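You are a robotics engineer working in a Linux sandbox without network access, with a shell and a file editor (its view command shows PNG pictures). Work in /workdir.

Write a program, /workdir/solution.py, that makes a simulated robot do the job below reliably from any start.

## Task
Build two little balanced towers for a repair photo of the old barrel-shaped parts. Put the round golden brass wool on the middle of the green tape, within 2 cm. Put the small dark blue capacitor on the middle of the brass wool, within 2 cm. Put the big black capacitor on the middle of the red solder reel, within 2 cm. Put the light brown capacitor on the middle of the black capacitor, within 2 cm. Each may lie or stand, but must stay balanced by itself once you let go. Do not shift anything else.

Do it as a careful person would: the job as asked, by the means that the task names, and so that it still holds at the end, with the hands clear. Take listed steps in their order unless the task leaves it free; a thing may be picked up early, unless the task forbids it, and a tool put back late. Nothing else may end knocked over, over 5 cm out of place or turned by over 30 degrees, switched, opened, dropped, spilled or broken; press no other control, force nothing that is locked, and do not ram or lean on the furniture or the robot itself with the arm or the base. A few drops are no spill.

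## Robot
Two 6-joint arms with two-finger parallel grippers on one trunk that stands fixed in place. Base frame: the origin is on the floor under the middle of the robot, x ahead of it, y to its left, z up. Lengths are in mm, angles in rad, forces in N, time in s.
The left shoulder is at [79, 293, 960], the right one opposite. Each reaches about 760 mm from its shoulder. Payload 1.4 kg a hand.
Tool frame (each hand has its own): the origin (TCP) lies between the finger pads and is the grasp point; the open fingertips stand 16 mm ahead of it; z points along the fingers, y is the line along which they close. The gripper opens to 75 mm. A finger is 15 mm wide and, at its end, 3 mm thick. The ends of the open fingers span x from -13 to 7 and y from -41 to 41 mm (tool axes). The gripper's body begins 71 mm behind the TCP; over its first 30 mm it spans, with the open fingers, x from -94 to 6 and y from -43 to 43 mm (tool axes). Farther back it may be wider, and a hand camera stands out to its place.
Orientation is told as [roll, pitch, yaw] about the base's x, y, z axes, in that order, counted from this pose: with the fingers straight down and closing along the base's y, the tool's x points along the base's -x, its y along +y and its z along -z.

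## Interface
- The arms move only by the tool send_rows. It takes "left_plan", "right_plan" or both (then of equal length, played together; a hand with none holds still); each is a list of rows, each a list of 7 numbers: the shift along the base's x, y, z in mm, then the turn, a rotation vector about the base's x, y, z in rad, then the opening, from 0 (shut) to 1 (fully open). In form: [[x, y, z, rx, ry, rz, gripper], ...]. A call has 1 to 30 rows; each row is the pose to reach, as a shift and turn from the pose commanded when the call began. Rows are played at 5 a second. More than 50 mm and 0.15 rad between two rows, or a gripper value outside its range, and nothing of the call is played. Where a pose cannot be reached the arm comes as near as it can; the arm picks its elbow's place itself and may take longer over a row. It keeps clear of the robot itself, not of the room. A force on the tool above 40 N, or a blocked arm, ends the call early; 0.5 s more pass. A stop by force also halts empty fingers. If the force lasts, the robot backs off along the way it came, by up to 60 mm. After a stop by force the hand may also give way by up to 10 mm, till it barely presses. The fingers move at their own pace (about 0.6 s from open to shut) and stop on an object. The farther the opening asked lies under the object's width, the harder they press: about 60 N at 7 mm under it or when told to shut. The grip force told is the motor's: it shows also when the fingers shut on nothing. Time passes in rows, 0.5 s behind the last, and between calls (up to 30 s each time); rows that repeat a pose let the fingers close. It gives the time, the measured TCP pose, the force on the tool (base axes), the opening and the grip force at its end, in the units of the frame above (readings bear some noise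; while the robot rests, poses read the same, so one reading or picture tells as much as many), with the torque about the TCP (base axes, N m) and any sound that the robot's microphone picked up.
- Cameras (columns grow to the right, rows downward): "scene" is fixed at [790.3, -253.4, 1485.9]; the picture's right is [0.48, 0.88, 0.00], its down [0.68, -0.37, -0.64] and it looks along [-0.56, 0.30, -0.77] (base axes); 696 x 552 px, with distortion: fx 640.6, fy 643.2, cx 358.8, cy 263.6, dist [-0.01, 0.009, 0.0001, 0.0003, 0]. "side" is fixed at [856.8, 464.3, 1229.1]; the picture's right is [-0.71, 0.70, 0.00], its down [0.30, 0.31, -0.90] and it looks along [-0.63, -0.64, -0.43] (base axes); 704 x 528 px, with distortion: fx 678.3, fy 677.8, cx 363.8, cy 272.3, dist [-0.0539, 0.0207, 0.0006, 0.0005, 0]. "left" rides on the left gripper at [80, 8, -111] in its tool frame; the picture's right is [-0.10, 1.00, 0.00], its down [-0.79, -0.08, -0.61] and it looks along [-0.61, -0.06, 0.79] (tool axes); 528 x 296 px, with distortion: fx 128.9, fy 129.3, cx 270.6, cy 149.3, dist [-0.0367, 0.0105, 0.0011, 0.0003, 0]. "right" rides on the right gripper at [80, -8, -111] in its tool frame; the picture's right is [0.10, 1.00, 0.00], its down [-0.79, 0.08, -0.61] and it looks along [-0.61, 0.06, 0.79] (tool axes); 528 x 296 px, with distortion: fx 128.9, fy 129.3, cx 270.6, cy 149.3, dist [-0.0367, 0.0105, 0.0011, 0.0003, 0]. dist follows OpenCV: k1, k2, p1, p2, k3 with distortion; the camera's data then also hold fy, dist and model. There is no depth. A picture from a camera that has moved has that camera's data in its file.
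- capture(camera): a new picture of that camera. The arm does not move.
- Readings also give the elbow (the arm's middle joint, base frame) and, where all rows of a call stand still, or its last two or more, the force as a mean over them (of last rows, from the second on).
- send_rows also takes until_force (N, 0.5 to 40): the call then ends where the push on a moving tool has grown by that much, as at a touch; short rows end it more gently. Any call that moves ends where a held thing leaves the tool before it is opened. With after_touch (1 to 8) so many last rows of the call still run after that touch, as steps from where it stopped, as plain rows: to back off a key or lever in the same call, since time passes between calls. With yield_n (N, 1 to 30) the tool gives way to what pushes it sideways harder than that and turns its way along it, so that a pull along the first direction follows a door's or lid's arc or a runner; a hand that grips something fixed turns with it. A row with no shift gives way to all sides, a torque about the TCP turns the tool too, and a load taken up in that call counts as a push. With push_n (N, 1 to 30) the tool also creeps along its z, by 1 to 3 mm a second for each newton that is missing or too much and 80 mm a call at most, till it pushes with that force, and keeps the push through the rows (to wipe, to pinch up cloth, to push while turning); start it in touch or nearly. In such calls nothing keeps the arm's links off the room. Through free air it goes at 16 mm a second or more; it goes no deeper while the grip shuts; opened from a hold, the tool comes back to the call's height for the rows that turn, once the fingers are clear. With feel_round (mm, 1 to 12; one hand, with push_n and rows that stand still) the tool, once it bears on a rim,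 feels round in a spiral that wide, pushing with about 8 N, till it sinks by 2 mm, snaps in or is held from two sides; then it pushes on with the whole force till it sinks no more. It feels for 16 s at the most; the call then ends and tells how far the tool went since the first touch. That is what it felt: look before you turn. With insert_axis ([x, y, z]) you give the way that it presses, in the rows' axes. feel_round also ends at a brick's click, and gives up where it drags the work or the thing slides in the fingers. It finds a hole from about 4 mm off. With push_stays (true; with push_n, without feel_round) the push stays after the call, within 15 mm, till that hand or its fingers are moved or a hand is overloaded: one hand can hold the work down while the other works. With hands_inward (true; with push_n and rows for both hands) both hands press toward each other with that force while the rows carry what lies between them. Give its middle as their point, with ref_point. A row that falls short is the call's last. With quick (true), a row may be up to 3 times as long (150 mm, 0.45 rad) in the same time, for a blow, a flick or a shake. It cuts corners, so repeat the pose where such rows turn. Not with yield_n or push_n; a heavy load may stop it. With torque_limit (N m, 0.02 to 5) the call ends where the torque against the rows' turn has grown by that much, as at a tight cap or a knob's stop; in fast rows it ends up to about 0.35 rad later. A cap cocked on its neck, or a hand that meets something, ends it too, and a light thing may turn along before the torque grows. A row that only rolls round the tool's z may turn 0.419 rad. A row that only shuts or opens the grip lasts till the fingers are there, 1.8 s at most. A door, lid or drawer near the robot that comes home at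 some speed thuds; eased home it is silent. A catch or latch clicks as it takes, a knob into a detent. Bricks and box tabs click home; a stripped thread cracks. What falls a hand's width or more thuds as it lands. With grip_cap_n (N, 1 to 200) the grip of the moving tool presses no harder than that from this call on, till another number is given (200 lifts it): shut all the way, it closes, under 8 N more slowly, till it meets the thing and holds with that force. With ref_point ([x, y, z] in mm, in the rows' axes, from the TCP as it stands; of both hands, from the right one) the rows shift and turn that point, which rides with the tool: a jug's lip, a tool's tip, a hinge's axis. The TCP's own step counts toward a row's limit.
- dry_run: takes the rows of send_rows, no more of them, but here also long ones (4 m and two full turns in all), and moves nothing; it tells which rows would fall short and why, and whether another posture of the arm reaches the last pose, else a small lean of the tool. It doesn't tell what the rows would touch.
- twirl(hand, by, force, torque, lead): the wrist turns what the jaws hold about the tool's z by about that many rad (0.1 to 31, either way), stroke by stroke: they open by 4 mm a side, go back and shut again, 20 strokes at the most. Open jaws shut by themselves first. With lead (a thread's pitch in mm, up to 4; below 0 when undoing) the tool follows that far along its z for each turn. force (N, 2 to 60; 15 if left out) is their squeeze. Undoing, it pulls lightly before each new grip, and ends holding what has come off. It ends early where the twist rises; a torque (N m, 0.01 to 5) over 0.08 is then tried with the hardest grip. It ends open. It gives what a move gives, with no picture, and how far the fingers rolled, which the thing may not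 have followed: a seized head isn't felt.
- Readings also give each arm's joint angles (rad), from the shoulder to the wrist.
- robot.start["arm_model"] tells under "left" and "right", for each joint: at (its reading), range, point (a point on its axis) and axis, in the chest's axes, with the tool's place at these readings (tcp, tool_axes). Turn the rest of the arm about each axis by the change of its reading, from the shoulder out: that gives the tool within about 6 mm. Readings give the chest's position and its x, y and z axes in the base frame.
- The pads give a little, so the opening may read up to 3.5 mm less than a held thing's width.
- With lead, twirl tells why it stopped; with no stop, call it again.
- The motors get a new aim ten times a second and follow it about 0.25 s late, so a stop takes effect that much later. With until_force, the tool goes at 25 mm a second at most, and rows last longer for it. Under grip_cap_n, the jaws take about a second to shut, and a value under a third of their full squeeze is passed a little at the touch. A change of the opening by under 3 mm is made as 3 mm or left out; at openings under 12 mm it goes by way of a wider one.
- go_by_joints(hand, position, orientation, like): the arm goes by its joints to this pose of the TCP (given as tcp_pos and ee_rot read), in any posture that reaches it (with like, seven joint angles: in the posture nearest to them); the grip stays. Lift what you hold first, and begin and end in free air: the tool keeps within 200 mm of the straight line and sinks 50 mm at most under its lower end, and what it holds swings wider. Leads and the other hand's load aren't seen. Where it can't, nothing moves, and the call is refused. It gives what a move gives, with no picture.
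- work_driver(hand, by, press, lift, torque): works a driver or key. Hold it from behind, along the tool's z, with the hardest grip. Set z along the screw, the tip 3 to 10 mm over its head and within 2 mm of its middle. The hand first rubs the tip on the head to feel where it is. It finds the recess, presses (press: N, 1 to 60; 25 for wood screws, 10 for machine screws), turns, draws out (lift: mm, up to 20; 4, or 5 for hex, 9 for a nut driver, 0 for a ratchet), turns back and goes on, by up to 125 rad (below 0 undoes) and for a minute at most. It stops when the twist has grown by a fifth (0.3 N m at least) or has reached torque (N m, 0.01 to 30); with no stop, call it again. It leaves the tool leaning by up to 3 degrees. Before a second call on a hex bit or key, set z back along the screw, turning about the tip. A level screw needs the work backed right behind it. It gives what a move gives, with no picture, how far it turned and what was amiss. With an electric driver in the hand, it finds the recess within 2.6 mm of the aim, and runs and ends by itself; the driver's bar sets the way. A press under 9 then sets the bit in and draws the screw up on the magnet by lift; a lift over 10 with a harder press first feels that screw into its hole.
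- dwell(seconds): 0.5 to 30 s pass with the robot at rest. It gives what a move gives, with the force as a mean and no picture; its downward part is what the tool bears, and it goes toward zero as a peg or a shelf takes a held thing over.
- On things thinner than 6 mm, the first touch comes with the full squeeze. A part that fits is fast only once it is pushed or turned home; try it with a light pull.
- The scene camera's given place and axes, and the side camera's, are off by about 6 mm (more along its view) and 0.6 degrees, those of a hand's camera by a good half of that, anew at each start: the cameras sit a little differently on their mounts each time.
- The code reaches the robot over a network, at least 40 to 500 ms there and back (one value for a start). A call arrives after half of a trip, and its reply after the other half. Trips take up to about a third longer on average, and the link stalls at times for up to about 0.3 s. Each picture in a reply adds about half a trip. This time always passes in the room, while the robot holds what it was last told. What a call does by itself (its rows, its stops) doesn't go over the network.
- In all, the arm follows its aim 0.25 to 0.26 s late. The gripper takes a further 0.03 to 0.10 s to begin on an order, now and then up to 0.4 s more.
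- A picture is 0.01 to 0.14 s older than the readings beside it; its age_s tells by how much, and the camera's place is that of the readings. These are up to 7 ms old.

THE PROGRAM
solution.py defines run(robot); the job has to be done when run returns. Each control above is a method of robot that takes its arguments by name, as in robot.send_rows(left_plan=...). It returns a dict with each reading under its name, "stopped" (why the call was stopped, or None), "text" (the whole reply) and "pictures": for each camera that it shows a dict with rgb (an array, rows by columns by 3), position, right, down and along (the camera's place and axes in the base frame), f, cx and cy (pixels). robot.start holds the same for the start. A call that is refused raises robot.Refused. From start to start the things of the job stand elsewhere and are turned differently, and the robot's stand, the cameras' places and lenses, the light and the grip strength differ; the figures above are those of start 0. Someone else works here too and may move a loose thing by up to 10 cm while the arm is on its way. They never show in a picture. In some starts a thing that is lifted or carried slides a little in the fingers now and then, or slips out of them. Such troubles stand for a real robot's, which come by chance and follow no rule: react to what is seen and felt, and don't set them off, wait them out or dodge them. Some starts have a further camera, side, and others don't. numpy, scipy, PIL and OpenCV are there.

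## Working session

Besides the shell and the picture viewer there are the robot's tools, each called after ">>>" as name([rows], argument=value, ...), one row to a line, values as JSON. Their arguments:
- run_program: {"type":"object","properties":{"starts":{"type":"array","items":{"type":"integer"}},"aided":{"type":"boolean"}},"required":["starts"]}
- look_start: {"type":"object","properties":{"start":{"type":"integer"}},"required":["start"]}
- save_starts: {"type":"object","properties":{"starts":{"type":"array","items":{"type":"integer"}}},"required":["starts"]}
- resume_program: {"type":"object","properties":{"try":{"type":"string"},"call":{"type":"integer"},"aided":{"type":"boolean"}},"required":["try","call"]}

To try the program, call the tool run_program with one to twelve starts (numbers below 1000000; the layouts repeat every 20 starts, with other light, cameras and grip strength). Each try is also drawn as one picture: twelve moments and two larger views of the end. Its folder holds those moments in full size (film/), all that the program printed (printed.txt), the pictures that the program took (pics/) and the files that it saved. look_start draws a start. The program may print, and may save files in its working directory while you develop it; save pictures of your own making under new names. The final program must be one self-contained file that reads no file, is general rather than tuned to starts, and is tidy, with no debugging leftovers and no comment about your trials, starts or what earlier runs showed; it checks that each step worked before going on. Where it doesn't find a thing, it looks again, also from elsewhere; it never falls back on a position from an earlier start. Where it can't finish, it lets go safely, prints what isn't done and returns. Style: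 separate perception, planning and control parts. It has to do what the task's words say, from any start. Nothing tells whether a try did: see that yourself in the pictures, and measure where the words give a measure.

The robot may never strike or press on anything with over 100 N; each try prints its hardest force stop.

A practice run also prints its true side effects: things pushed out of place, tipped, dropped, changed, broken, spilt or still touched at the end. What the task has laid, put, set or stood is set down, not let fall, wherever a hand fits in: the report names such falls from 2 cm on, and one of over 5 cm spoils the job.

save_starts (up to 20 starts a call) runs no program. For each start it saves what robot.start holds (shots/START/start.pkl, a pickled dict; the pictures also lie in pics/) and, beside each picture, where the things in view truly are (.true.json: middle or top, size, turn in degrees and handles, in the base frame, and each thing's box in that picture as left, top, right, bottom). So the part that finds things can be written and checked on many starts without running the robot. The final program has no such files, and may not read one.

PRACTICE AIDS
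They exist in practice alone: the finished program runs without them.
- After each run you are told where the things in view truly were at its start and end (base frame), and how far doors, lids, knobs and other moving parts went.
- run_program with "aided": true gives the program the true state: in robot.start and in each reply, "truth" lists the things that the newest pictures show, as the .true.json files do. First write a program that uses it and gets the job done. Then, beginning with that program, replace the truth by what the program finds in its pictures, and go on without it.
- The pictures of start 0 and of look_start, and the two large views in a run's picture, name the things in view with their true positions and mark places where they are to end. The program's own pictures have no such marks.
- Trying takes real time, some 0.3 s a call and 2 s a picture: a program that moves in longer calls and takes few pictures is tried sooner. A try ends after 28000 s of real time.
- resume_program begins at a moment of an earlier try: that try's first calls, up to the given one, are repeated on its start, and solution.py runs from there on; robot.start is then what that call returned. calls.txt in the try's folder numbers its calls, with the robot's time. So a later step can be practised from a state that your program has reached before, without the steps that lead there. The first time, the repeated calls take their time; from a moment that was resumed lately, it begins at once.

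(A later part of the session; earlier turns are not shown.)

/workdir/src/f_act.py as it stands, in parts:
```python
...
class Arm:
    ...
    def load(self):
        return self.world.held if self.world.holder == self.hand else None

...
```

View /workdir/runs/010_start1/film.png

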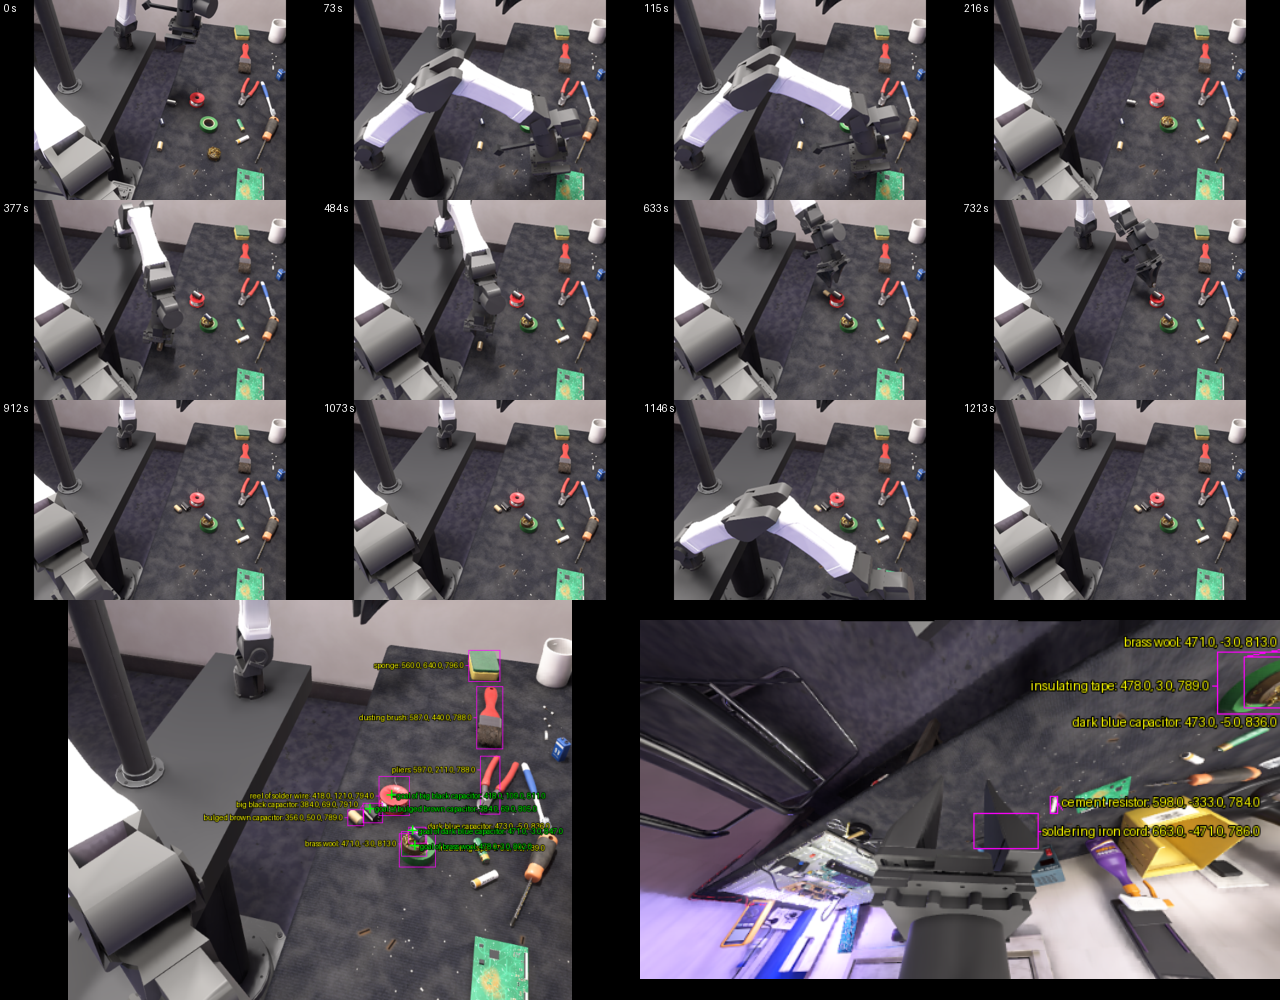

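```bash
cd /workdir && python3 - <<'E'
import pickle
L=pickle.load(open('runs/010_start1/log.pkl','rb'))
print(L[14][2]['stopped'])
E
grep -n "PLAN\|let go" runs/010_start1/verb.txt | cut -c1-120; awk '/PLAN blue wool/{f=1} f{print} /PLAN brown black/{if(f) exit}' runs/010_start1/verb.txt | sed 's/stopped in row \([0-9]*\).*/STOP\1/' | grep -v "^      \(tape\|brown\)" | cut -c1-170 | head -220
```

```text
stopped in row 3 (right hand): the force on the tool changed by as much as was asked; the commanded pose now lies on the row's line, as far along as the tool got
32:PLAN wool tape ('right', 'cost 0.1 lean 20 head 20', 'tape') call 6
61:PLAN wool tape ('right', 'cost 0.1 lean 20 head 10', 'tape') call 12
123:PLAN wool tape ('right', 'cost 0.1 lean 20 head 10', 'tape') call 52
185:PLAN wool tape ('right', 'cost 0.1 lean 20 head 10', 'tape') call 92
327:   let go wool est [-5.4  0.6  4.9] true [-9.2  0.  -0.3] tilt 0 held [-2.2  0.  15. ] call 160
354:PLAN blue wool ('left', 'cost 0.1 lean 20 head -61', 'wool') call 164
444:   let go blue est [ 4.7  0.3 -1.8] true [ 4.5 -0.2  0.3] tilt 0 held [-4.4  0.4 14.7] call 198
472:PLAN black reel ('left', 'cost 0.2 lean 15 head -2', 'reel') call 203
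537:   let go black est [-1.  -0.4  2.4] true [-3.6  0.1  0. ] tilt 0 held [0.5 0.6 7.5] call 228
564:PLAN brown black ('left', 'cost 0.1 lean 15 head -84', 'black') call 233
627:PLAN brown black ('left', 'cost 0.1 lean 15 head -84', 'black') call 275
688:PLAN brown black ('left', 'cost 0.1 lean 15 head -83', 'black') call 311
756:PLAN brown black ('left', 'cost 0.1 lean 20 head -84', 'black') call 353
819:PLAN brown black ('left', 'cost 0.1 lean 20 head -84', 'black') call 395
882:PLAN brown black ('left', 'cost 0.1 lean 20 head -84', 'black') call 437
992:   let go brown est [ 6.   0.4 -6.1] true [-50.2   5.  -50. ] tilt 180 held [-12.6  -1.3  51. ] call 489
1023:PLAN brown black ('left', 'cost 0.0 lean 15 head -34', 'black') call 493
1436:   let go brown  held [-8.  -1.5 45.6] call 644
1479:PLAN black reel ('right', 'cost 0.8 lean 25 head -19', 'reel') call 650
1539:PLAN black reel ('right', 'cost 0.8 lean 25 head -21', 'reel') call 679
1599:PLAN black reel ('right', 'cost 0.8 lean 25 head -17', 'reel') call 708
1702:PLAN black reel ('right', 'cost 0.8 lean 25 head -23', 'reel') call 755
1805:PLAN black reel ('right', 'cost 0.8 lean 25 head -18', 'reel') call 799
1881:PLAN black reel ('right', 'cost 0.8 lean 25 head -17', 'reel') call 840
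PLAN blue wool ('left', 'cost 0.1 lean 20 head -61', 'wool') call 164
#164 l 18 [  32.4 -445.  -142.9] [ -5.7 -22.1 -94.4] -> [307.2  -2.4 859.3] F [-1.9, 2.2, 0.3] w 34.4 
#165 capture left
      reel  sc 0.79 sur 15.8 nz 14.6 [-9.1 -5.3 -5.5] [-4.2 -3.6] sd [0.  0.  0.3]
      wool  sc 0.70 sur  2.1 nz 13.0 [-1.7  1.5  3.5] [4.3 0.7] sd [0.4 0.3 1.3]
      black sc 0.96 sur 15.9 nz  4.1 [-0.9 -2.7 -6.5] [ 2.1 -3.1  4. ] sd [0.1 0.1 0.7]
      blue  sc 0.96 sur  9.9 nz  2.7 [-2.4  2.6 -5.8] [-0.  -3.8 -2. ] sd [0.2 0.2 3.6]
      blue  sc 0.96 sur  5.6 nz  2.8 [-2.5  2.6 -5.3] [-0.1 -4.3 -2.4] sd [0.2 0.2 3.4]
      blue  sc 0.87 sur 11.7 nz  5.2 [-6.1  4.8 13.2] [ 4.6 -6.9 14.2] sd [0.3 0.6 8.5]
      blue  sc 0.53 sur 12.8 nz  5.1 [-0.7  4.  15.6] [-7.6 -6.6 -3.5] sd [0.4 0.4 7.1]
      blue  sc 0.91 sur  5.6 nz  2.9 [-2.6  2.7 -3.9] [-0.1  4.7  2.6] sd [0.2 0.3 3.9]
   seen ['black', 'blue', 'reel', 'tape', 'wool'] err [ 5.   9.6 -2.9  0.3  0.9 -1.8] 
#166 l 4 [ -2.9 -18.  -25. ] [-0. -0.  0.] -> [303.3 -11.4 837.8] F [0.6, 0.8, -1.1] w 34.4 STOP4
#167 l 1 [ 1.  -8.9 -3.5] [-0.7 -1.3  1.8] -> [304.8 -18.9 839.2] F [-0.9, 2.4, 0.0] w 34.4 
#168 l 1 [ 0.   0.  -4.9] [0. 0. 0.] -> [306.8 -21.4 837.6] F [1.6, -1.0, 2.2] w 34.4 
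#169 capture left
      wool  sc 0.53 sur  1.2 nz 18.5 [ 0.6 -0.1 -1.6] [ 5.9 -1.4] sd [0.4 0.4 1.8]
      black sc 0.96 sur  5.9 nz  4.0 [ 0.6 -1.5 -1.9] [ 0.4 -1.6  2.4] sd [0.1 0.  0.4]
      blue  sc 0.96 sur  0.5 nz  3.5 [ 0.   0.2 -3.1] [ 0.4  0.3 -0.5] sd [0.2 0.2 3.4]
   seen ['black', 'blue', 'tape', 'wool'] err [ 6.4  8.7 -3.7  1.   1.1 -1.1] 
#170 l 3 [ -0.5  -4.  -22.1] [ 0.  0. -0.] -> [306.9 -25.2 816.2] F [0.0, -0.2, 2.4] w 34.4 
#171 capture left
      wool  sc 0.48 sur  0.5 nz 17.4 [ 0.2 -0.  -1.2] [3.5 1.4] sd [0.3 0.3 1.7]
      black sc 0.95 sur  0.5 nz  4.8 [ 0.1 -0.2 -0.1] [-0.1 -0.5  1.4] sd [0.1 0.1 0.3]
      blue  sc 0.82 sur  1.1 nz  3.5 [-0.   0.5  0.2] [-0.  -1.5 -1.6] sd [0.2 0.3 3.7]
   seen ['black', 'blue', 'tape', 'wool'] err [ 6.6  8.6 -4.1  1.3  1.1 -1. ] 
#172 l 2 [  2.2  -4.  -13.4] [-0.  0. -0.] -> [307.9 -28.1 801.1] F [-1.7, 4.3, 1.5] w 34.4 
#173 capture left
      wool  sc 0.45 sur  0.7 nz 16.9 [-0.1 -0.3  0.3] [ 4.6 -0.1] sd [0.3 0.3 1.3]
      black sc 0.95 sur  0.9 nz  5.5 [-0.3  0.1  0.5] [-0.2  0.   1.7] sd [0.  0.  0.2]
      blue  sc 0.59 sur  0.8 nz  3.4 [-0.4 -0.1 -2.7] [-0.7  0.4 -2. ] sd [0.2 0.4 5.9]
   seen ['black', 'blue', 'tape'] err [ 6.5  8.8 -4.1  1.4  1.  -1.1] 
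#174 l 3 [0. 0. 0.] [0. 0. 0.] -> [307.6 -28.1 800.9] F [-1.4, 2.6, 1.8] w 15.5 
#175 capture left
      wool  sc 0.41 sur  2.1 nz 15.6 [-0.3 -0.9  0.8] [6.8 0.6] sd [0.3 0.3 1.2]
      black sc 0.95 sur  1.3 nz  5.2 [0.5 0.1 0.9] [-0.1  0.1  0.8] sd [0.  0.  0.2]
      blue  sc 0.42 sur  4.4 nz  3.7 [ 1.2 -0.6 -7.6] [1.2 3.2 0.5] sd [0.5 0.4 6.2]
      blue  sc 0.42 sur  3.3 nz  3.7 [ 1.3 -0.6 -4.5] [1.5 2.5 1.3] sd [0.5 0.5 6.3]
      blue  sc 0.06 sur  1.8 nz  3.9 [-0.6 -0.5 -5.8] [-1.5  4.   3.6] sd [0.6 0.6 6.6]
      blue  sc 0.01 sur  1.9 nz  3.8 [ 0.5 -0.6 -5.3] [ 4.2 -0.2  1.2] sd [0.5 0.4 5.6]
      blue  sc 0.30 sur  2.2 nz  3.7 [ 0.7 -0.6 -1.6] [ 1.4 -2.6  3.3] sd [0.6 0.4 6.6]
   seen ['black', 'tape'] err [ 6.2  8.4 -4.1  1.4  1.  -1. ] held [-3.4  0.  11.5] lean 20 
#176 l 5 [-7.2 12.2 39.5] [0. 0. 0.] -> [300.  -17.2 833. ] F [3.5, -3.4, -2.5] w 15.5 
#177 l 9 [151.7  19.8  49.8] [-0.4  0.2 20.3] -> [450.3   3.3 889.4] F [-6.8, 6.4, -1.8] w 15.5 
#178 capture left
      wool  sc 0.57 sur  0.5 nz 14.4 [ 0.5 -0.3  3.2] [3.  0.7] sd [0.3 0.4 1.9]
      blue  sc 0.63 sur  3.4 nz  3.5 [ 0.5 -1.6  3.9] [ 0.3  4.4 -1.9] sd [0.3 0.2 3.9]
   seen ['blue', 'brown', 'tape', 'wool'] err [ 2.6  6.1 -3.4  1.   1.4 -1.5] held [-2.6  0.4 13.2] lean 23 est [-15.   -4.4  39.4] true [-14.2  -4.5  41.3] tilt 0
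#179 l 3 [ 14.3  -6.6 -24.3] [0. 0. 0.] -> [462.7  -2.8 864.5] F [-5.9, 3.6, -0.3] w 15.5 
#180 capture left
      wool  sc 0.56 sur  0.4 nz 13.9 [0.4 0.3 1.8] [ 1.1 -2. ] sd [0.3 0.4 1.6]
      blue  sc 0.73 sur  0.8 nz  8.5 [-0.2 -0.   0.6] [-0.   0.8 -3.4] sd [0.3 0.3 2.4]
   seen ['blue', 'brown', 'tape', 'wool'] err [ 2.6  6.6 -3.7  1.   1.5 -1.5] held [-2.7  0.4 13.3] lean 24 est [-2.2 -0.5 14. ] true [-1.2 -1.2 16.3] tilt 1
#181 l 1 [ 1.6 -1.4 -9. ] [-0. -0.  0.] -> [465.2  -5.3 857.5] F [-3.2, 2.0, 0.3] w 15.5 
#182 capture left
      wool  sc 0.48 sur  1.0 nz 13.2 [ 0.6 -0.3  1.6] [-3.  -3.6] sd [0.3 0.4 1.5]
      blue  sc 0.74 sur  3.1 nz  9.2 [0.7 0.8 3.3] [-0.1 -3.1  2.5] sd [0.2 0.2 2. ]
   seen ['blue', 'brown', 'tape', 'wool'] err [ 3.1  6.6 -3.6  1.2  1.6 -1.5] held [-3.9  0.5 13.7] lean 22 est [ 2.9 -0.4  7.1] true [ 2.4 -0.7  9.3] tilt 1
#183 l 1 [-2.3  1.9 -3.1] [-0. -0.  0.] -> [463.7  -4.2 851.2] F [6.1, -4.5, 0.0] w 15.5 
#184 l 1 [0.  0.  3.2] [-0. -0.  0.] -> [463.3  -3.3 850.8] F [-1.9, 0.9, -0.3] w 15.5 
#185 l 1 [0.  0.  3.6] [-0. -0.  0.] -> [461.8  -2.3 850.9] F [0.2, -1.2, -1.4] w 15.5 
#186 l 1 [ 1.2 -1.   3.5] [-0. -0.  0.] -> [463.4  -3.4 856.6] F [0.0, 0.7, -1.6] w 15.5 
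#187 l 1 [ 0.   0.  -2.2] [-0. -0.  0.] -> [463.7  -3.3 856.5] F [4.9, -4.6, -0.2] w 15.5 
#188 l 1 [ 0.   0.  -2.1] [-0. -0.  0.] -> [463.8  -3.5 856.3] F [0.7, -2.2, 0.3] w 15.5 
#189 l 1 [-0. -0. -2.] [0. 0. 0.] -> [464.   -3.7 854.7] F [4.7, -3.8, 0.5] w 15.5 
#190 l 1 [-0. -0. -2.] [0. 0. 0.] -> [464.1  -4.3 853.1] F [2.4, -3.0, 2.4] w 15.5 
#191 l 1 [ 0.  0. -2.] [0. 0. 0.] -> [464.9  -4.2 853.5] F [1.4, -1.2, 0.3] w 15.5 
#192 l 1 [-0. -0. -2.] [0. 0. 0.] -> [465.5  -4.7 852.4] F [1.3, -1.7, 1.9] w 15.5 
#193 l 1 [-0. -0. -2.] [0. 0. 0.] -> [465.6  -4.7 851.1] F [1.0, -1.0, 1.7] w 15.5 
#194 l 1 [-0. -0. -2.] [0. 0. 0.] -> [465.9  -4.9 850.7] F [0.8, -1.8, 0.9] w 15.5 
#195 l 1 [-0. -0. -2.] [0. 0. 0.] -> [466.8  -5.4 850.3] F [0.5, 0.5, 1.3] w 15.5 
#196 capture left
      wool  sc 0.47 sur  3.0 nz 10.9 [ 1.   1.2 -1.2] [-3.8 -4. ] sd [0.2 0.4 1.3]
      blue  sc 0.84 sur  4.0 nz  5.9 [-0.5 -0.1  5. ] [-0.4 -0.3 -4.4] sd [0.2 0.2 2.1]
   seen ['blue', 'brown', 'tape', 'wool'] err [ 3.1  6.6 -3.9  1.4  1.8 -1.4] held [-4.4  0.4 14.7] lean 22 est [ 5.   0.4 -1. ] true [ 4.5 -0.2  2.3] tilt 0
#197 l 3 [0. 0. 0.] [0. 0. 0.] -> [466.6  -5.3 849.6] F [-1.3, 0.6, 1.5] w 34.4 
   let go blue est [ 4.7  0.3 -1.8] true [ 4.5 -0.2  0.3] tilt 0 held [-4.4  0.4 14.7] call 198
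#198 l 5 [-11.6   9.7  42.4] [0. 0. 0.] -> [454.4   5.1 878.1] F [4.5, -4.0, -1.2] w 34.4 
#199 capture left
      wool  sc 0.16 sur  8.8 nz 15.4 [ 1.8 -0.4 -0.3] [12.3 11. ] sd [0.4 0.6 2.8]
      blue  sc 0.91 sur  1.0 nz  7.3 [ 0.4 -1.   0.4] [ 0.  -1.2  2.4] sd [0.2 0.2 3.4]
      blue  sc 0.91 sur  1.0 nz  7.3 [ 0.4 -0.9  0.9] [-0.1 -1.4  2.3] sd [0.2 0.2 2.9]
      blue  sc 0.04 sur  0.3 nz  8.2 [ 0.1 -1.1 -1.8] [-0.  -0.2 -2. ] sd [0.2 0.2 2.7]
      blue  sc 0.01 sur  2.1 nz  6.5 [ 0.4 -0.9  4.9] [-1.1 -1.8 -1. ] sd [0.3 0.2 2.3]
      blue  sc 0.91 sur  1.5 nz  7.3 [ 0.5 -0.9  1.6] [ 0.1  2.  -2.9] sd [0.2 0.2 3.5]
   seen ['blue', 'brown', 'tape'] err [ 3.1  5.9 -3.7  1.4  1.7 -1.4] 
   laid blue est [3.4 0.8 0. ] true [ 4.5 -0.2  0.3] tilt 0 roll 0 known True
#200 l 1 [ 0.  0. 12.] [0. 0. 0.] -> [451.7   7.7 886.9] F [3.6, -3.8, -2.5] w 34.4 
#201 l 16 [-187.   432.9  113. ] [ 0.8 20.1 74.3] -> [ 268.2  440.6 1009.2] F [-2.2, -0.3, -1.9] w 34.4 
#202 capture scene
      reel  sc 0.75 sur  1.4 nz 19.9 [ 0.  -0.1  8.4] [0.  1.4] sd [0.1 0.1 2.6]
      wool  sc 0.65 sur  1.4 nz 26.5 [0.4 0.8 3.7] [-3.7 -4.1] sd [0.2 0.5 1.7]
      black sc 0.83 sur  0.7 nz 10.5 [-0.1  0.1  1.9] [-0.7 -0.5  2. ] sd [0.2 0.2 3.3]
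      blue  sc 0.82 sur  2.9 nz 17.8 [ -0.8   0.4 -15.2] [ 0.3 -1.5 -3.7] sd [0.2 0.2 8.6]
      blue  sc 0.82 sur  1.7 nz 18.7 [ -0.8   0.4 -12.4] [ 0.3 -1.5 -3.9] sd [0.2 0.2 9.6]
      blue  sc 0.00 sur  0.4 nz 21.9 [-1.   0.3 -9.9] [-0.  -0.4  1.6] sd [0.2 0.2 6.9]
      blue  sc 0.82 sur  2.6 nz 14.4 [ 2.4 -3.9 10.9] [-1.1  2.  -4.2] sd [0.2 0.3 4.1]
      blue  sc 0.81 sur  0.4 nz 18.5 [-0.8  0.1 -6.4] [0.2 1.5 0.7] sd [ 0.2  0.2 10.8]
   seen ['black', 'blue', 'brown', 'reel', 'tape', 'wool'] 
SURVEY {'tape': '[ 2.5  2.  -1.2]', 'reel': '[ 1.8  1.1 -0.3]', 'wool': '[ 2.4  1.1 -0.7]', 'brown': '[ 2.4 -0.5 -1. ]', 'black': '[ 3.8  0.6 -1.2]', 'blue': '[ 1.7  2.4 
PLAN black reel ('left', 'cost 0.2 lean 15 head -2', 'reel') call 203
#203 l 13 [  40.3 -366.9 -151.8] [  1.9 -12.6 -36.2] -> [309.8  72.6 863.2] F [1.6, -1.0, 3.1] w 40.3 
#204 capture left
      black sc 0.95 sur  4.0 nz  4.0 [-4.5 -0.3 -2.7] [-1.   3.6 -1.7] sd [0.2 0.3 3.5]
      black sc 0.95 sur  1.6 nz  4.0 [-4.5 -0.5 -3.7] [-1.   2.8 -0.6] sd [0.2 0.3 3.5]
      black sc 0.71 sur 12.1 nz  4.8 [-0.2  1.2 13.8] [-7.5  7.   5.6] sd [0.2 0.3 3.3]
      black sc 0.90 sur 17.3 nz  6.1 [-10.9   3.   19.5] [  6.5  11.1 -11.4] sd [ 0.5  1.  10.3]
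      black sc 0.95 sur  1.8 nz  4.0 [-4.4 -0.3 -1. ] [-1.  -3.5  1.6] sd [0.2 0.3 3.4]
   seen ['black', 'brown'] err [-0.3  4.6  1.   1.7  1.1 -0.4] 
#205 l 4 [  5.7  -3.8 -31.4] [-0. -0. -0.] -> [315.2  67.5 831.3] F [0.1, 0.9, 1.9] w 40.3 
#206 capture left
      black sc 0.95 sur  3.5 nz  4.1 [-0.8 -0.2 -8. ] [-0.4  1.2  1.1] sd [0.2 0.2 2.5]
   seen ['black', 'brown'] err [ 1.   5.5 -0.3  1.5  1.1 -0.6] 
#207 l 2 [  4.3  -0.1 -18.4] [ 0. -0. -0.] -> [319.   66.5 813.4] F [-1.9, -0.6, 1.9] w 40.3 
#208 capture left
      black sc 0.95 sur  9.0 nz  4.3 [  0.7   0.2 -11.5] [-0.1  0.1  0.3] sd [0.2 0.1 1.6]
   seen ['black', 'brown'] err [ 0.8  4.8 -1.5  1.3  0.4 -1. ] 
#209 l 2 [  4.2   1.7 -12.6] [0. 0. 0.] -> [323.4  67.  800. ] F [-0.9, -1.0, 1.6] w 40.3 
#210 capture left
      black sc 0.96 sur  4.7 nz  4.5 [ 0.1 -0.4 -7.7] [0.  0.5 0.3] sd [0.2 0.1 1.5]
   seen ['black', 'brown'] err [ 1.8  4.7 -1.8  1.1  0.8 -1.2] 
#211 l 3 [0. 0. 0.] [0. 0. 0.] -> [323.7  68.  799. ] F [-0.6, 1.0, 2.2] w 21.6 
#212 capture left
      black sc 0.97 sur  3.6 nz  4.0 [ 0.6 -0.5 -5.6] [ 0.6 -0.1 -0.9] sd [0.2 0.1 1.2]
      black sc 0.97 sur  2.2 nz  4.0 [ 0.5 -0.6 -6.1] [ 0.6 -0.3 -0.5] sd [0.2 0.1 1.2]
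      black sc -0.00 sur  1.4 nz  5.2 [ 0.3 -0.1  0.3] [-0.6  1.4 -4. ] sd [0.2 0.2 2.1]
      black sc -0.00 sur  3.1 nz  5.1 [ 1.2 -0.2 -1. ] [ 1.2  0.5 -0.6] sd [0.2 0.2 2. ]
      black sc 0.92 sur  0.6 nz  4.7 [0.5 0.2 2. ] [ 0.5 -1.9  0.3] sd [0.2 0.1 1.8]
   seen ['black', 'brown'] err [ 1.8  4.6 -1.7  1.1  1.1 -1.1] held [1.  0.4 6.6] lean 15 
#213 l 5 [-10.5   0.7  40.7] [0. 0. 0.] -> [308.5  75.3 830.4] F [3.0, -1.7, -3.6] w 21.6 
#214 l 6 [100.8  33.3  30.9] [ -0.7  -1.3 -28.1] -> [410.8 103.8 869. ] F [1.8, -1.1, -0.1] w 21.6 
#215 capture left
      reel  sc 0.76 sur  7.5 nz 10.5 [ 1.4 -0.1 -3.6] [-1.5 -4.6] sd [0.1 0.1 1. ]
      black sc 0.92 sur  1.8 nz  5.7 [0.2 0.  4.5] [ 0.1  1.  -0.3] sd [0.1 0.1 0.7]
   seen ['black', 'brown', 'reel'] err [ 3.5  1.9 -2.   1.2  2.8 -1.3] held [0.2 0.5 7.6] lean 14 est [-1.6 -4.9 40.7] true [-6.1 -3.6 42. ] tilt 1
#216 l 3 [  3.6   3.3 -26.4] [ 0.9 -1.6 -0.2] -> [416.1 105.9 845.6] F [0.0, 0.0, 0.8] w 21.6 
#217 l 1 [-1.8  1.  -3. ] [ 0. -0.  0.] -> [414.2 106.6 841.7] F [0.1, -0.8, 1.5] w 21.6 
#218 capture left
      reel  sc 0.61 sur  4.6 nz  8.8 [ 0.3 -0.1  3. ] [-2.1 -2.6] sd [0.1 0.2 1.3]
      black sc 0.90 sur  0.7 nz  6.1 [ 0.2 -0.4  0.5] [ 0.3 -0.5 -1.1] sd [0.1 0.1 1. ]
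   seen ['black', 'brown', 'reel'] err [ 2.9  1.9 -0.6  1.7  3.4 -1.2] held [0.4 0.5 8. ] lean 14 est [-0.5 -0.9 14.5] true [-4.5 -0.4 15. ] tilt 2
#219 l 2 [  0.4   0.7 -10.1] [ 0. -0.  0.] -> [415.4 106.5 832.2] F [-0.2, -0.4, 1.9] w 21.6 
#220 capture left
      reel  sc 0.58 sur 13.9 nz 10.5 [-0.6  0.2  1. ] [0.3 5.9] sd [0.1 0.2 0.9]
      black sc 0.89 sur  1.0 nz  6.1 [ 0.1 -0.1 -3.2] [ 0.3 -0.5 -0.6] sd [0.1 0.1 0.9]
   seen ['black', 'brown', 'reel'] err [ 2.4  2.7 -0.5  1.4  2.8 -1.4] held [0.9 0.6 7.4] lean 15 est [-0.9  0.   5.6] true [-3.6  0.1  5. ] tilt 2
#221 l 1 [ 0.   0.  -2.2] [ 0. -0.  0.] -> [415.1 106.5 831.4] F [0.6, 0.2, 1.4] w 21.6 
#222 l 1 [-0. -0. -2.] [0. 0. 0.] -> [415.2 106.4 828.8] F [0.4, -0.1, 1.6] w 21.6 
#223 l 1 [ 0.  0. -2.] [0. 0. 0.] -> [415.4 106.3 827.4] F [-0.5, -0.2, 2.9] w 21.6 
#224 l 1 [ 0.  0. -2.] [0. 0. 0.] -> [415.5 106.3 827.2] F [0.0, -1.0, 4.0] w 21.6 
#225 l 1 [-0. -0. -2.] [0. 0. 0.] -> [415.5 106.3 827.1] F [0.1, -1.0, 4.9] w 21.6 
#226 capture left
      reel  sc 0.59 sur  4.9 nz  9.7 [-0.1 -0.2  3.1] [-2.  -2.5] sd [0.1 0.2 1. ]
      black sc 0.85 sur  0.5 nz  7.1 [-0.1  0.3  1.3] [0.2 1.3 0.9] sd [0.1 0.1 0.8]
   seen ['black', 'brown', 'reel'] err [ 2.   3.1  0.6  1.7  3.1 -1.2] held [0.5 0.6 7.5] lean 14 est [-0.9  0.   1.7] true [-3.6  0.1  1. ] tilt 2
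#227 l 3 [0. 0. 0.] [0. 0. 0.] -> [415.2 106.  827.8] F [-0.2, 0.0, 0.0] w 39.6 
   let go black est [-1.  -0.4  2.4] true [-3.6  0.1  0. ] tilt 0 held [0.5 0.6 7.5] call 228
#228 l 5 [-9.4  6.2 43.6] [0. 0. 0.] -> [402.  115.9 854.1] F [2.2, -2.0, -1.9] w 39.6 
#229 capture left
      reel  sc 0.31 sur 12.0 nz 20.8 [ 0.   0.3 -7.3] [-1.6  5.2] sd [0.2 0.3 2.4]
      black sc 0.78 sur  0.6 nz  6.6 [1.6 1.1 0.6] [-0.1 -0.5 -1.1] sd [0.1 0.1 0.8]
      black sc 0.78 sur  0.5 nz  6.6 [1.6 1.  0.8] [-0.1 -0.7 -1.4] sd [0.1 0.1 0.8]
      black sc 0.01 sur 23.6 nz  7.9 [2.3 1.1 1.9] [-0.6  0.2 14.5] sd [0.3 0.2 1. ]
      black sc 0.00 sur 17.4 nz  7.5 [0.5 1.3 2.2] [ -0.5  -0.4 -11.8] sd [0.2 0.2 0.9]
      black sc 0.71 sur  1.0 nz  7.7 [1.8 1.2 1.9] [-0.2  0.6  2.3] sd [0.2 0.2 0.9]
   seen ['black', 'brown'] err [ 1.5  2.9  0.6  1.6  3.  -1.2] 
   laid black est [ 0.4  1.  -0.6] true [-3.6  0.1  0. ] tilt 0 roll -0 known True
#230 l 1 [ 0.  0. 12.] [0. 0. 0.] -> [401.3 116.1 865.9] F [0.7, 0.0, -2.5] w 39.6 
#231 l 12 [-132.9  325.2  132.7] [-0.1 14.1 64.2] -> [ 271.3  440.6 1001.9] F [1.9, 1.8, -0.1] w 39.6 
#232 capture scene
      reel  sc 0.66 sur  5.6 nz 25.0 [0.4 0.2 6.1] [1.9 2.5] sd [0.2 0.2 5.6]
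      wool  sc 0.65 sur  1.8 nz 26.1 [0.2 0.8 4.2] [-4.2 -5.1] sd [0.2 0.5 1.7]
      black sc 0.76 sur  9.3 nz 24.0 [ -2.2   0.2 -19. ] [-0.1  0.9  7.6] sd [0.2 0.2 7.4]
      black sc 0.76 sur  6.1 nz 23.9 [ -2.3   0.2 -14.7] [-0.9  0.5  8.6] sd [0.2 0.2 8.1]
      black sc 0.66 sur  4.8 nz 28.3 [ 2.  -5.7 10.3] [-0.7 -0.5  5.5] sd [ 0.5  0.5 10.2]
      black sc 0.25 sur  0.4 nz 23.9 [-2.6  0.4 -6.3] [-1.   1.1 -1.3] sd [0.2 0.3 4. ]
      black sc 0.74 sur 10.8 nz 25.0 [ -2.4   0.6 -22.6] [  1.   -1.9 -11.3] sd [0.2 0.2 7.9]
      blue  sc 0.82 sur  2.9 nz 17.7 [ -0.3   0.3 -14.8] [ 0.4 -1.9 -5.1] sd [0.2 0.2 8.9]
   seen ['black', 'blue', 'brown', 'reel', 'tape', 'wool'] 
SURVEY {'tape': '[ 2.1  1.6 -1.2]', 'reel': '[ 1.4  0.5 -0.4]', 'wool': '[ 2.2  0.6 -0.8]', 'brown': '[ 2.1 -0.8 -1.2]', 'black': '[ 3.7 -1.  -1. ]', 'blue': '[ 1.3  2.  
PLAN brown black ('left', 'cost 0.1 lean 15 head -84', 'black') call 233
```

```bash
cd /workdir && sed -n '930,1075p' runs/010_start1/verb.txt | sed 's/stopped in row \([0-9]*\).*/STOP\1/' | grep -v "^      \(tape\|wool\|blue\)" | cut -c1-190
```

```text
      reel  sc 0.69 sur 10.4 nz 14.5 [ 3.   0.8 -4.1] [-2.7 -4.5] sd [0.2 0.2 1.1]
      brown sc 0.80 sur 14.5 nz 13.8 [ 0.2  2.2 24.8] [-3.9 -3.2  5.9] sd [0.3 0.4 5.5]
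      black sc 0.83 sur  3.0 nz  7.2 [0.2 0.9 3.3] [-0.3 -0.4  2.3] sd [0.1 0.1 0.7]
   seen ['black', 'blue', 'brown', 'reel', 'tape', 'wool'] err [ 0.6 -0.8 -2.1  1.5  2.3 -0.7] held [ 4.7 -0.4 21.5] lean 34 est [-15.9 -11.7  34.8] true [-18.4 -10.7  45. ] tilt 14
#465 l 3 [ 19.5   1.9 -19.8] [ 0. -0.  0.] -> [401.8 113.8 883.9] F [3.2, -1.8, 1.0] w 17.5 STOP3
#466 l 2 [ 7.9 -2.3 -8.1] [ 0. -0. -0.] -> [403.3 113.8 881.8] F [1.4, -0.3, -0.6] w 17.5 STOP2
#467 l 1 [ 6.4 -2.3 -6. ] [ 0. -0. -0.] -> [403.9 114.  878.6] F [1.3, -2.0, -2.1] w 17.5 STOP1
#468 l 1 [ 5.4 -3.1 -2.8] [ 0. -0. -0.] -> [406.4 112.  879. ] F [-5.0, 2.1, -0.3] w 17.5 
#469 l 1 [ 3.3 -0.5 -3.2] [ 0. -0. -0.] -> [408.6 111.5 874.6] F [-2.5, 0.8, 0.1] w 17.5 
#470 capture left
      reel  sc 0.59 sur 20.6 nz 12.3 [ 0.   0.1 -2.5] [-3.3 -6.5] sd [0.1 0.2 0.8]
      brown sc 0.76 sur 18.3 nz 16.3 [-0.8  1.9 23.8] [-4.3 -6.2 -6.5] sd [0.6 0.3 4.7]
      black sc 0.72 sur  2.6 nz  9.8 [0.2 0.5 0.4] [-0.2 -1.3 -3.4] sd [0.2 0.4 1.6]
   seen ['black', 'blue', 'brown', 'reel', 'tape', 'wool'] err [ 0.2 -0.3 -1.7  1.6  2.3 -0.5] held [ 1.4 -0.7 25.2] lean 32 est [ 3.1 -0.6 13. ] true [-3.4  1.5 25. ] tilt 14
#471 l 1 [-2.8  1.6 -8.2] [ 0. -0. -0.] -> [411.3 110.2 871.5] F [2.6, -2.3, 1.4] w 17.5 
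#472 l 1 [-5.4  3.1 -5.1] [ 0.  0. -0.] -> [404.4 114.3 861.8] F [1.6, -0.6, 1.3] w 17.5 
#473 l 1 [ 1.6 -0.9  4.6] [ 0. -0. -0.] -> [403.5 115.2 861.6] F [-0.7, -0.1, -1.7] w 17.5 
#474 l 1 [ 2.6 -1.5  4.8] [ 0. -0. -0.] -> [406.9 113.5 866.4] F [-4.0, 0.5, -2.6] w 17.5 
#475 capture left
      reel  sc 0.59 sur 15.3 nz 14.0 [ 0.3  0.3 -4.2] [-2.2 -5.5] sd [0.1 0.2 0.7]
      brown sc 0.78 sur 33.1 nz 15.3 [-0.2  0.3 29.7] [-2.  -4.   2.3] sd [0.6 0.3 1.7]
      brown sc 0.75 sur 20.0 nz 14.6 [ 0.2 -0.5 30.5] [-0.2 -0.8  6.6] sd [0.5 0.3 1.5]
      brown sc 0.62 sur 19.7 nz 14.9 [ 0.5 -0.4 30.5] [ 0.7 -1.8 18.3] sd [0.5 0.4 1.4]
      brown sc 0.71 sur 18.8 nz 14.7 [ 0.5 -0.2 30.1] [-0.7 -1.4 -9.7] sd [0.5 0.3 1.4]
      brown sc 0.64 sur 25.8 nz 14.7 [-0.  -1.  34.9] [ 0.5 -2.6 -7.7] sd [0.6 0.4 2.1]
      black sc 0.72 sur 13.2 nz  6.7 [ 0.4  1.7 -7.2] [ 0.1  2.7 -1. ] sd [0.1 0.1 0.5]
   seen ['black', 'blue', 'brown', 'reel', 'tape', 'wool'] err [-0.  -0.5 -2.9  1.6  1.9 -0.4] held [-6.9 -0.9 39.8] lean 31 est [15.8 -0.1 -3.7] true [-6.2  2.2 16. ] tilt 14
#476 l 2 [-13.6   7.8   7.5] [ 0.  0. -0.] -> [397.7 118.2 877.2] F [4.4, -3.4, -0.7] w 17.5 
#477 l 1 [-4.3  3.2 -3.3] [ 0.  0. -0.] -> [391.8 122.7 873.5] F [1.8, -3.1, -0.2] w 17.5 
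#478 capture left
      reel  sc 0.62 sur 26.2 nz 10.2 [-0.3 -0.2 -3.4] [-2.3 -7.5] sd [0.1 0.2 0.8]
      brown sc 0.73 sur 25.8 nz 13.5 [ 0.1  0.1 28.1] [-0.9  1.1 10.9] sd [0.5 0.4 1.7]
      black sc 0.69 sur 24.5 nz  6.5 [  0.9   1.7 -14.3] [-0.8  5.2 -1.2] sd [0.2 0.2 0.7]
   seen ['black', 'blue', 'brown', 'reel', 'tape', 'wool'] err [-0.4 -0.7 -3.   1.7  1.8 -0.6] held [-10.8  -1.1  46.1] lean 31 est [4.7 0.  0.4] true [-24.5   2.2  23. ] tilt 14
#479 l 1 [-4.   2.3  3.4] [ 0.  0. -0.] -> [389.5 124.  878.3] F [4.7, -3.6, -0.8] w 17.5 
#480 l 1 [ 0.  0. -2.] [0. 0. 0.] -> [388.9 124.1 877.4] F [4.0, -2.8, 0.1] w 17.5 
#481 l 1 [ 0.  0. -2.] [0. 0. 0.] -> [387.7 125.5 875.6] F [2.2, -1.3, 0.5] w 17.5 
#482 l 1 [-0. -0. -2.] [0. 0. 0.] -> [387.9 125.2 875. ] F [-0.9, -0.4, 2.4] w 17.5 
#483 l 1 [ 0.  0. -2.] [0. 0. 0.] -> [387.8 125.1 874. ] F [-1.2, 0.1, 2.2] w 17.5 
#484 l 1 [ 0.  0. -2.] [0. 0. 0.] -> [388.7 125.2 873.5] F [1.6, -1.1, 2.8] w 17.5 
#485 l 1 [-0. -0. -2.] [0. 0. 0.] -> [388.4 124.7 872.2] F [-0.9, 0.1, 2.7] w 17.5 
#486 l 1 [ 0.  0. -2.] [0. 0. 0.] -> [388.5 125.  869.2] F [-1.2, -0.3, 1.6] w 17.5 
#487 capture left
      reel  sc 0.61 sur 17.5 nz 14.7 [-0.3 -0.2 -4.4] [-0.1 -6.3] sd [0.2 0.2 0.9]
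      brown sc 0.71 sur  7.3 nz 13.8 [-0.7 -1.2 12.1] [-0.5  4.5  7.5] sd [0.6 0.4 2.2]
      black sc 0.49 sur  3.1 nz  7.3 [ 0.5  0.6 -5.5] [-0.1  0.6 -1.2] sd [0.3 0.3 0.7]
   seen ['black', 'blue', 'brown', 'reel', 'tape', 'wool'] err [ 0.  -0.6 -2.5  1.6  1.6 -0.7] held [-12.6  -1.3  51. ] lean 35 est [ 5.8  0.4 -5.7] true [-27.3   3.   19. ] tilt 15
#488 l 3 [0. 0. 0.] [0. 0. 0.] -> [388.5 124.9 868.7] F [-0.2, -0.5, 2.5] w 36.4 
   let go brown est [ 6.   0.4 -6.1] true [-50.2   5.  -50. ] tilt 180 held [-12.6  -1.3  51. ] call 489
#489 l 5 [-23.1  13.1  36.3] [0. 0. 0.] -> [365.8 137.1 901.9] F [4.5, -3.0, 0.9] w 36.4 
#490 capture left
      reel  sc 0.59 sur  5.3 nz 18.2 [ 0.5 -0.6 -2.8] [-0.7 -3.2] sd [0.3 0.3 1.5]
      brown sc 0.00 sur 35.4 nz  5.4 [ 6.8  5.5 29.4] [ -5.5  17.2 -17.5] sd [2.3 2.8 1.4]
      brown sc -0.00 sur 18.2 nz  5.5 [ 7.3  3.4 27.3] [-11.2  14.9   8.4] sd [2.6 3.1 1.3]
      brown sc -0.00 sur 23.8 nz  5.2 [ 2.4  7.9 38.3] [-9.  15.5  3.5] sd [2.5 4.5 4.2]
      brown sc -0.00 sur 22.4 nz  5.5 [ 2.5  8.3 34.5] [11.7 11.7  4.2] sd [2.1 4.5 2.9]
      brown sc 0.03 sur 17.3 nz  5.4 [ 1.8  0.6 24.6] [-1.  -1.4  1.4] sd [0.8 0.8 2.1]
      black sc 0.84 sur  4.3 nz  9.9 [ 0.4 -0.3 -9.9] [ 0.3 -1.4 -0.7] sd [0.2 0.2 2.3]
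   search brown [(0.37, '[374.5 136.  788.2]', None), (0.12, '[389.  128.4 788.2]', None), (0.0, '[476.5  71.8 788.2]', None), (0.0, '[456.1 109.8 788.2]', None)]
      brown sc 0.94 sur  0.3 nz  4.1 [-0.  -0.   1.6] [-0.1 -0.1  2.5] sd [0.1 0.1 1.5]
   recover brown left True [374.5 136.  788.2] None roll -45 true [374. 139. 789.]
   seen ['black', 'brown', 'reel', 'tape', 'wool'] err [ 1.  -2.  -2.4  1.7  1.6 -0.6] 
   laid brown est [-52.3   5.  -50.4] true [-50.2   5.  -50. ] tilt 180 roll -45 known True
#491 l 13 [-96.2 308.9  99.9] [-1.6 38.1 61.5] -> [ 267.3  447.  1000.6] F [-1.6, -2.7, -2.6] w 36.4 
#492 capture scene
      reel  sc 0.69 sur  6.4 nz 24.2 [ 0.1 -0.1  6.1] [-0.6  4. ] sd [0.2 0.2 5.8]
      brown sc 0.85 sur  3.6 nz 10.3 [-0.9 -0.9 24.8] [ 0.2 -3.6 -0.1] sd [0.2 0.2 7.6]
      brown sc 0.85 sur  1.8 nz 10.1 [-0.8 -0.9 26.6] [ 0.1 -2.8 -0.3] sd [0.2 0.2 7.8]
      brown sc 0.79 sur  3.9 nz  9.6 [-1.  -1.1 33.9] [ 3.6 -3.1 -2.3] sd [0.2 0.2 6.3]
      brown sc 0.89 sur  2.2 nz  9.7 [-0.9 -1.  27.1] [-2.4 -2.7 -0.6] sd [0.2 0.2 7.5]
      brown sc 0.81 sur  2.2 nz  9.0 [-0.8 -0.8 23.7] [0.5 3.4 1.3] sd [0.1 0.1 5.6]
      black sc 0.75 sur  5.3 nz 23.3 [-0.1  0.4  0.6] [-1.8 -0.9  7.6] sd [0.2 0.2 3.3]
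   seen ['black', 'blue', 'brown', 'reel', 'tape', 'wool'] 
SURVEY {'tape': '[ 1.2 -1.2 -0.9]', 'reel': '[ 0.4 -1.9 -0.3]', 'wool': '[ 1.2 -2.2 -0.8]', 'brown': '[-0.2 -2.6 -0.7]', 'black': '[ 2.3 -4.1 -0.5]', 'blue': '[ 0.1 -0.4 -1. ]'} bench 779.2
PLAN brown black ('left', 'cost 0.0 lean 15 head -34', 'black') call 493
#493 l 13 [  90.4 -299.2 -143.1] [ -0.9 -14.3 -68.7] -> [360.8 150.1 863.3] F [1.9, -1.2, 1.5] w 36.4 
#494 capture left
      reel  sc 0.19 sur  6.9 nz 10.1 [ 6.6 -2.1 15.3] [-1.  -2.9] sd [0.4 0.5 4.3]
      brown sc 0.93 sur  0.1 nz  4.8 [ 1.   0.6 -0.5] [ 0.5 -0.5  0.2] sd [0.2 0.2 2.2]
      brown sc 0.93 sur  0.7 nz  4.8 [ 0.9  0.7 -2. ] [ 2.2 -2.  -3.1] sd [0.2 0.2 2.4]
      brown sc 0.93 sur  0.5 nz  4.8 [ 1.   0.6 -0.1] [-0.9  0.1 -5.2] sd [0.2 0.2 2.2]
      brown sc 0.92 sur  0.5 nz  4.8 [ 1.   0.7 -0.5] [ 0.1  0.1 -5.2] sd [0.2 0.2 2.2]
      brown sc 0.89 sur  0.6 nz  4.6 [1.  0.8 1.6] [-1.7 -2.  -3.1] sd [0.2 0.1 1.8]
      black sc 0.73 sur  0.7 nz  7.5 [ 0.8  0.4 -0. ] [-0.5  1.8 -1.2] sd [0.2 0.1 1.5]
   seen ['black', 'brown'] err [ 0.1 -0.5 -0.6  0.6  1.2 -0.9] 
#495 l 4 [  2.2  -5.8 -29.9] [ 0. -0. -0.] -> [363.5 143.2 833. ] F [0.2, 1.3, 1.7] w 36.4 
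#496 capture left
      reel  sc 0.08 sur 29.1 nz 11.0 [ 3.2 -2.7 10.4] [-3.1 -7. ] sd [0.4 0.4 3.6]
      brown sc 0.91 sur  3.5 nz  3.9 [-2.  -0.2  2.6] [0.2 1.9 1. ] sd [0.1 0.1 1.9]
      black sc 0.76 sur  1.9 nz  8.9 [-0.   0.4 -4.6] [ 1.9 -0.5 -1.6] sd [0.2 0.2 2.6]
   seen ['black', 'brown'] err [ 2.2  1.2 -0.6 -0.2  2.3 -1.6] 
#497 l 3 [  1.8  -3.8 -19.9] [ 1.5 -2.7  0.2] -> [363.9 138.8 813. ] F [-0.4, 2.0, 1.1] w 36.4 
#498 capture left
      reel  sc 0.16 sur  8.0 nz 12.5 [ 0.8 -2.2  5.2] [2.8 0.6] sd [0.6 0.5 5.1]
      brown sc 0.76 sur  6.2 nz  5.0 [1.  0.9 1.4] [-0.2 -0.  16. ] sd [0.1 0.2 2.3]
      black sc 0.39 sur 12.5 nz  7.2 [ 1.1 -0.6 -8. ] [ 3.3 -1.2 -7.6] sd [0.4 0.3 2.9]
   seen ['brown'] err [ 1.2  0.8 -1.2 -0.   1.7 -1.3] 
#499 l 2 [  5.4  -1.1 -12.7] [0. 0. 0.] -> [366.  138.1 798.5] F [-2.4, 1.6, 2.9] w 36.4 
#500 l 1 [ 3.3 -0.4  1.8] [-0. -0.  0.] -> [367.8 138.  798.9] F [-3.9, 2.1, 0.5] w 36.4 
#501 capture left
      reel  sc 0.16 sur 10.5 nz 13.0 [0.3 0.9 7.2] [-0.7 -6.1] sd [0.6 0.5 4. ]
      brown sc 0.71 sur  3.2 nz  5.4 [ 1.  -0.5  3.8] [-0.8  1.4  6.9] sd [0.2 0.2 2.2]
      black sc 0.16 sur  4.1 nz  7.3 [ 0.1 -1.   2. ] [ 4.7 -3.4 -2.3] sd [0.6 0.9 2.1]
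   seen ['brown'] err [ 0.4  0.2 -0.6  0.5  1.6 -1.1] 
#502 l 1 [2.3 0.3 0. ] [-0.  0. -0.] -> [370.3 137.8 799.4] F [-2.3, 1.2, 0.8] w 36.4 
#503 l 3 [0. 0. 0.] [0. 0. 0.] -> [371.3 137.8 799. ] F [-3.4, 1.1, 1.0] w 17.5 
#504 capture left
      brown sc 0.29 sur 19.5 nz  5.8 [ 1.2 -2.1 16.6] [ 4.2 -8.2 10.6] sd [0.3 0.3 5.7]
      brown sc 0.56 sur 14.4 nz  5.9 [ -1.8 -12.4  13.1] [15.3 -8.5 -2. ] sd [0.2 0.2 4.5]
      brown sc 0.53 sur 12.2 nz  6.0 [ -2.  -12.1   4. ] [18.3  5.8 -4.1] sd [0.2 0.3 5.5]
      brown sc 0.55 sur 13.3 nz  5.8 [ -1.9 -12.3   8.6] [  4.3 -17.9   4.1] sd [0.2 0.2 4.9]
      brown sc 0.74 sur 11.4 nz  7.5 [ -1.8 -12.8   6.5] [13.2  4.1  4.2] sd [0.3 0.3 6.9]
      black sc 0.32 sur  2.8 nz  4.2 [ 0.  -0.7 -2.3] [ 4.3 -1.4 -0.2] sd [0.7 0.9 4.1]
   seen ['brown'] err [ 0.4  0.2 -0.6  0.5  1.6 -1.1] held [ 8.3 -0.5 19.8] lean 32 
#505 l 5 [-9.1  5.7 40.6] [0. 0. 0.] -> [361.4 144.  832.3] F [2.1, -2.4, -3.2] w 17.5 
#506 l 2 [ 0.  0. 36.] [0. 0. 0.] -> [362.6 143.7 868.8] F [0.0, -0.4, -2.7] w 17.5 
#507 l 4 [ 36.5 -26.5  22.2] [-10.4 -14.9   4.6] -> [401.6 117.4 894.5] F [0.9, 0.4, -0.4] w 17.5 
#508 capture left
      reel  sc 0.62 sur  9.8 nz 12.4 [ 0.8  0.1 -3.6] [ 0.7 -4.8] sd [0.2 0.2 1. ]
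      brown sc 0.55 sur  5.9 nz  5.2 [-0.1 -1.3  8.4] [ 5.5 -2.  -3.9] sd [0.2 0.2 4. ]
      black sc 0.78 sur  1.5 nz  6.6 [-0.3  0.1  3.5] [ 0.3 -1.6 -1.2] sd [0.1 0.3 1. ]
   seen ['black', 'blue', 'brown', 'reel', 'tape', 'wool'] err [ 0.8  0.3 -1.6  1.7  2.3 -0.4] held [ 8.  -0.6 22.8] lean 36 est [-14.1   2.4  30.7] true [-11.6   3.7  44. ] tilt 163
#509 l 3 [ 10.9  -8.5 -16.1] [-0. -0. -0.] -> [406.6 113.9 884.8] F [1.2, -1.6, 0.0] w 17.5 STOP3
#510 l 2 [ 5.9 -5.  -6.4] [-0. -0. -0.] -> [408.1 112.5 884.1] F [5.0, -2.2, -0.8] w 17.5 STOP2
```

```bash
cd /workdir && ls runs/010_start1/ runs/010_start1/pics | head -30; ls runs/010_start1/pics | wc -l; sed -n 495,510p runs/010_start1/calls.txt; cat runs/010_start1/pics/$(ls runs/010_start1/pics | grep json | sed -n 20p); du -sh runs
```

```text
runs/010_start1/:
calls.txt
film
film.png
log.pkl
pics
printed.txt
solution.py
verb.txt

runs/010_start1/pics:
000_left.json
000_left.png
000_right.json
000_right.png
000_scene.json
000_scene.png
000_side.json
000_side.png
003_left.json
003_left.png
005_right.json
005_right.png
006_scene.json
006_scene.png
008_right.json
008_right.png
009_scene.json
009_scene.png
013_scene.json
340
495 655.1 s send_rows
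496 655.3 s capture
497 657.4 s send_rows
498 657.6 s capture
499 659.3 s send_rows
500 660.2 s send_rows
501 660.4 s capture
502 661.9 s send_rows
503 664.4 s send_rows
504 664.6 s capture
505 667.2 s send_rows
506 668.3 s send_rows
507 669.8 s send_rows
508 670.0 s capture
509 672.3 s send_rows
510 673.5 s send_rows
{"position": [484.2, -634.9, 1541.9], "right": [0.968, 0.2508, 0.0], "down": [0.1755, -0.6775, -0.7143], "along": [-0.1791, 0.6914, -0.6999], "f": 749.1, "cx": 358.8, "cy": 263.6, "fy": 752.1, "dist": [-0.01, 0.009, 0.0001, 0.0003, 0], "model": "radial", "age_s": 0.098}298M	runs
```

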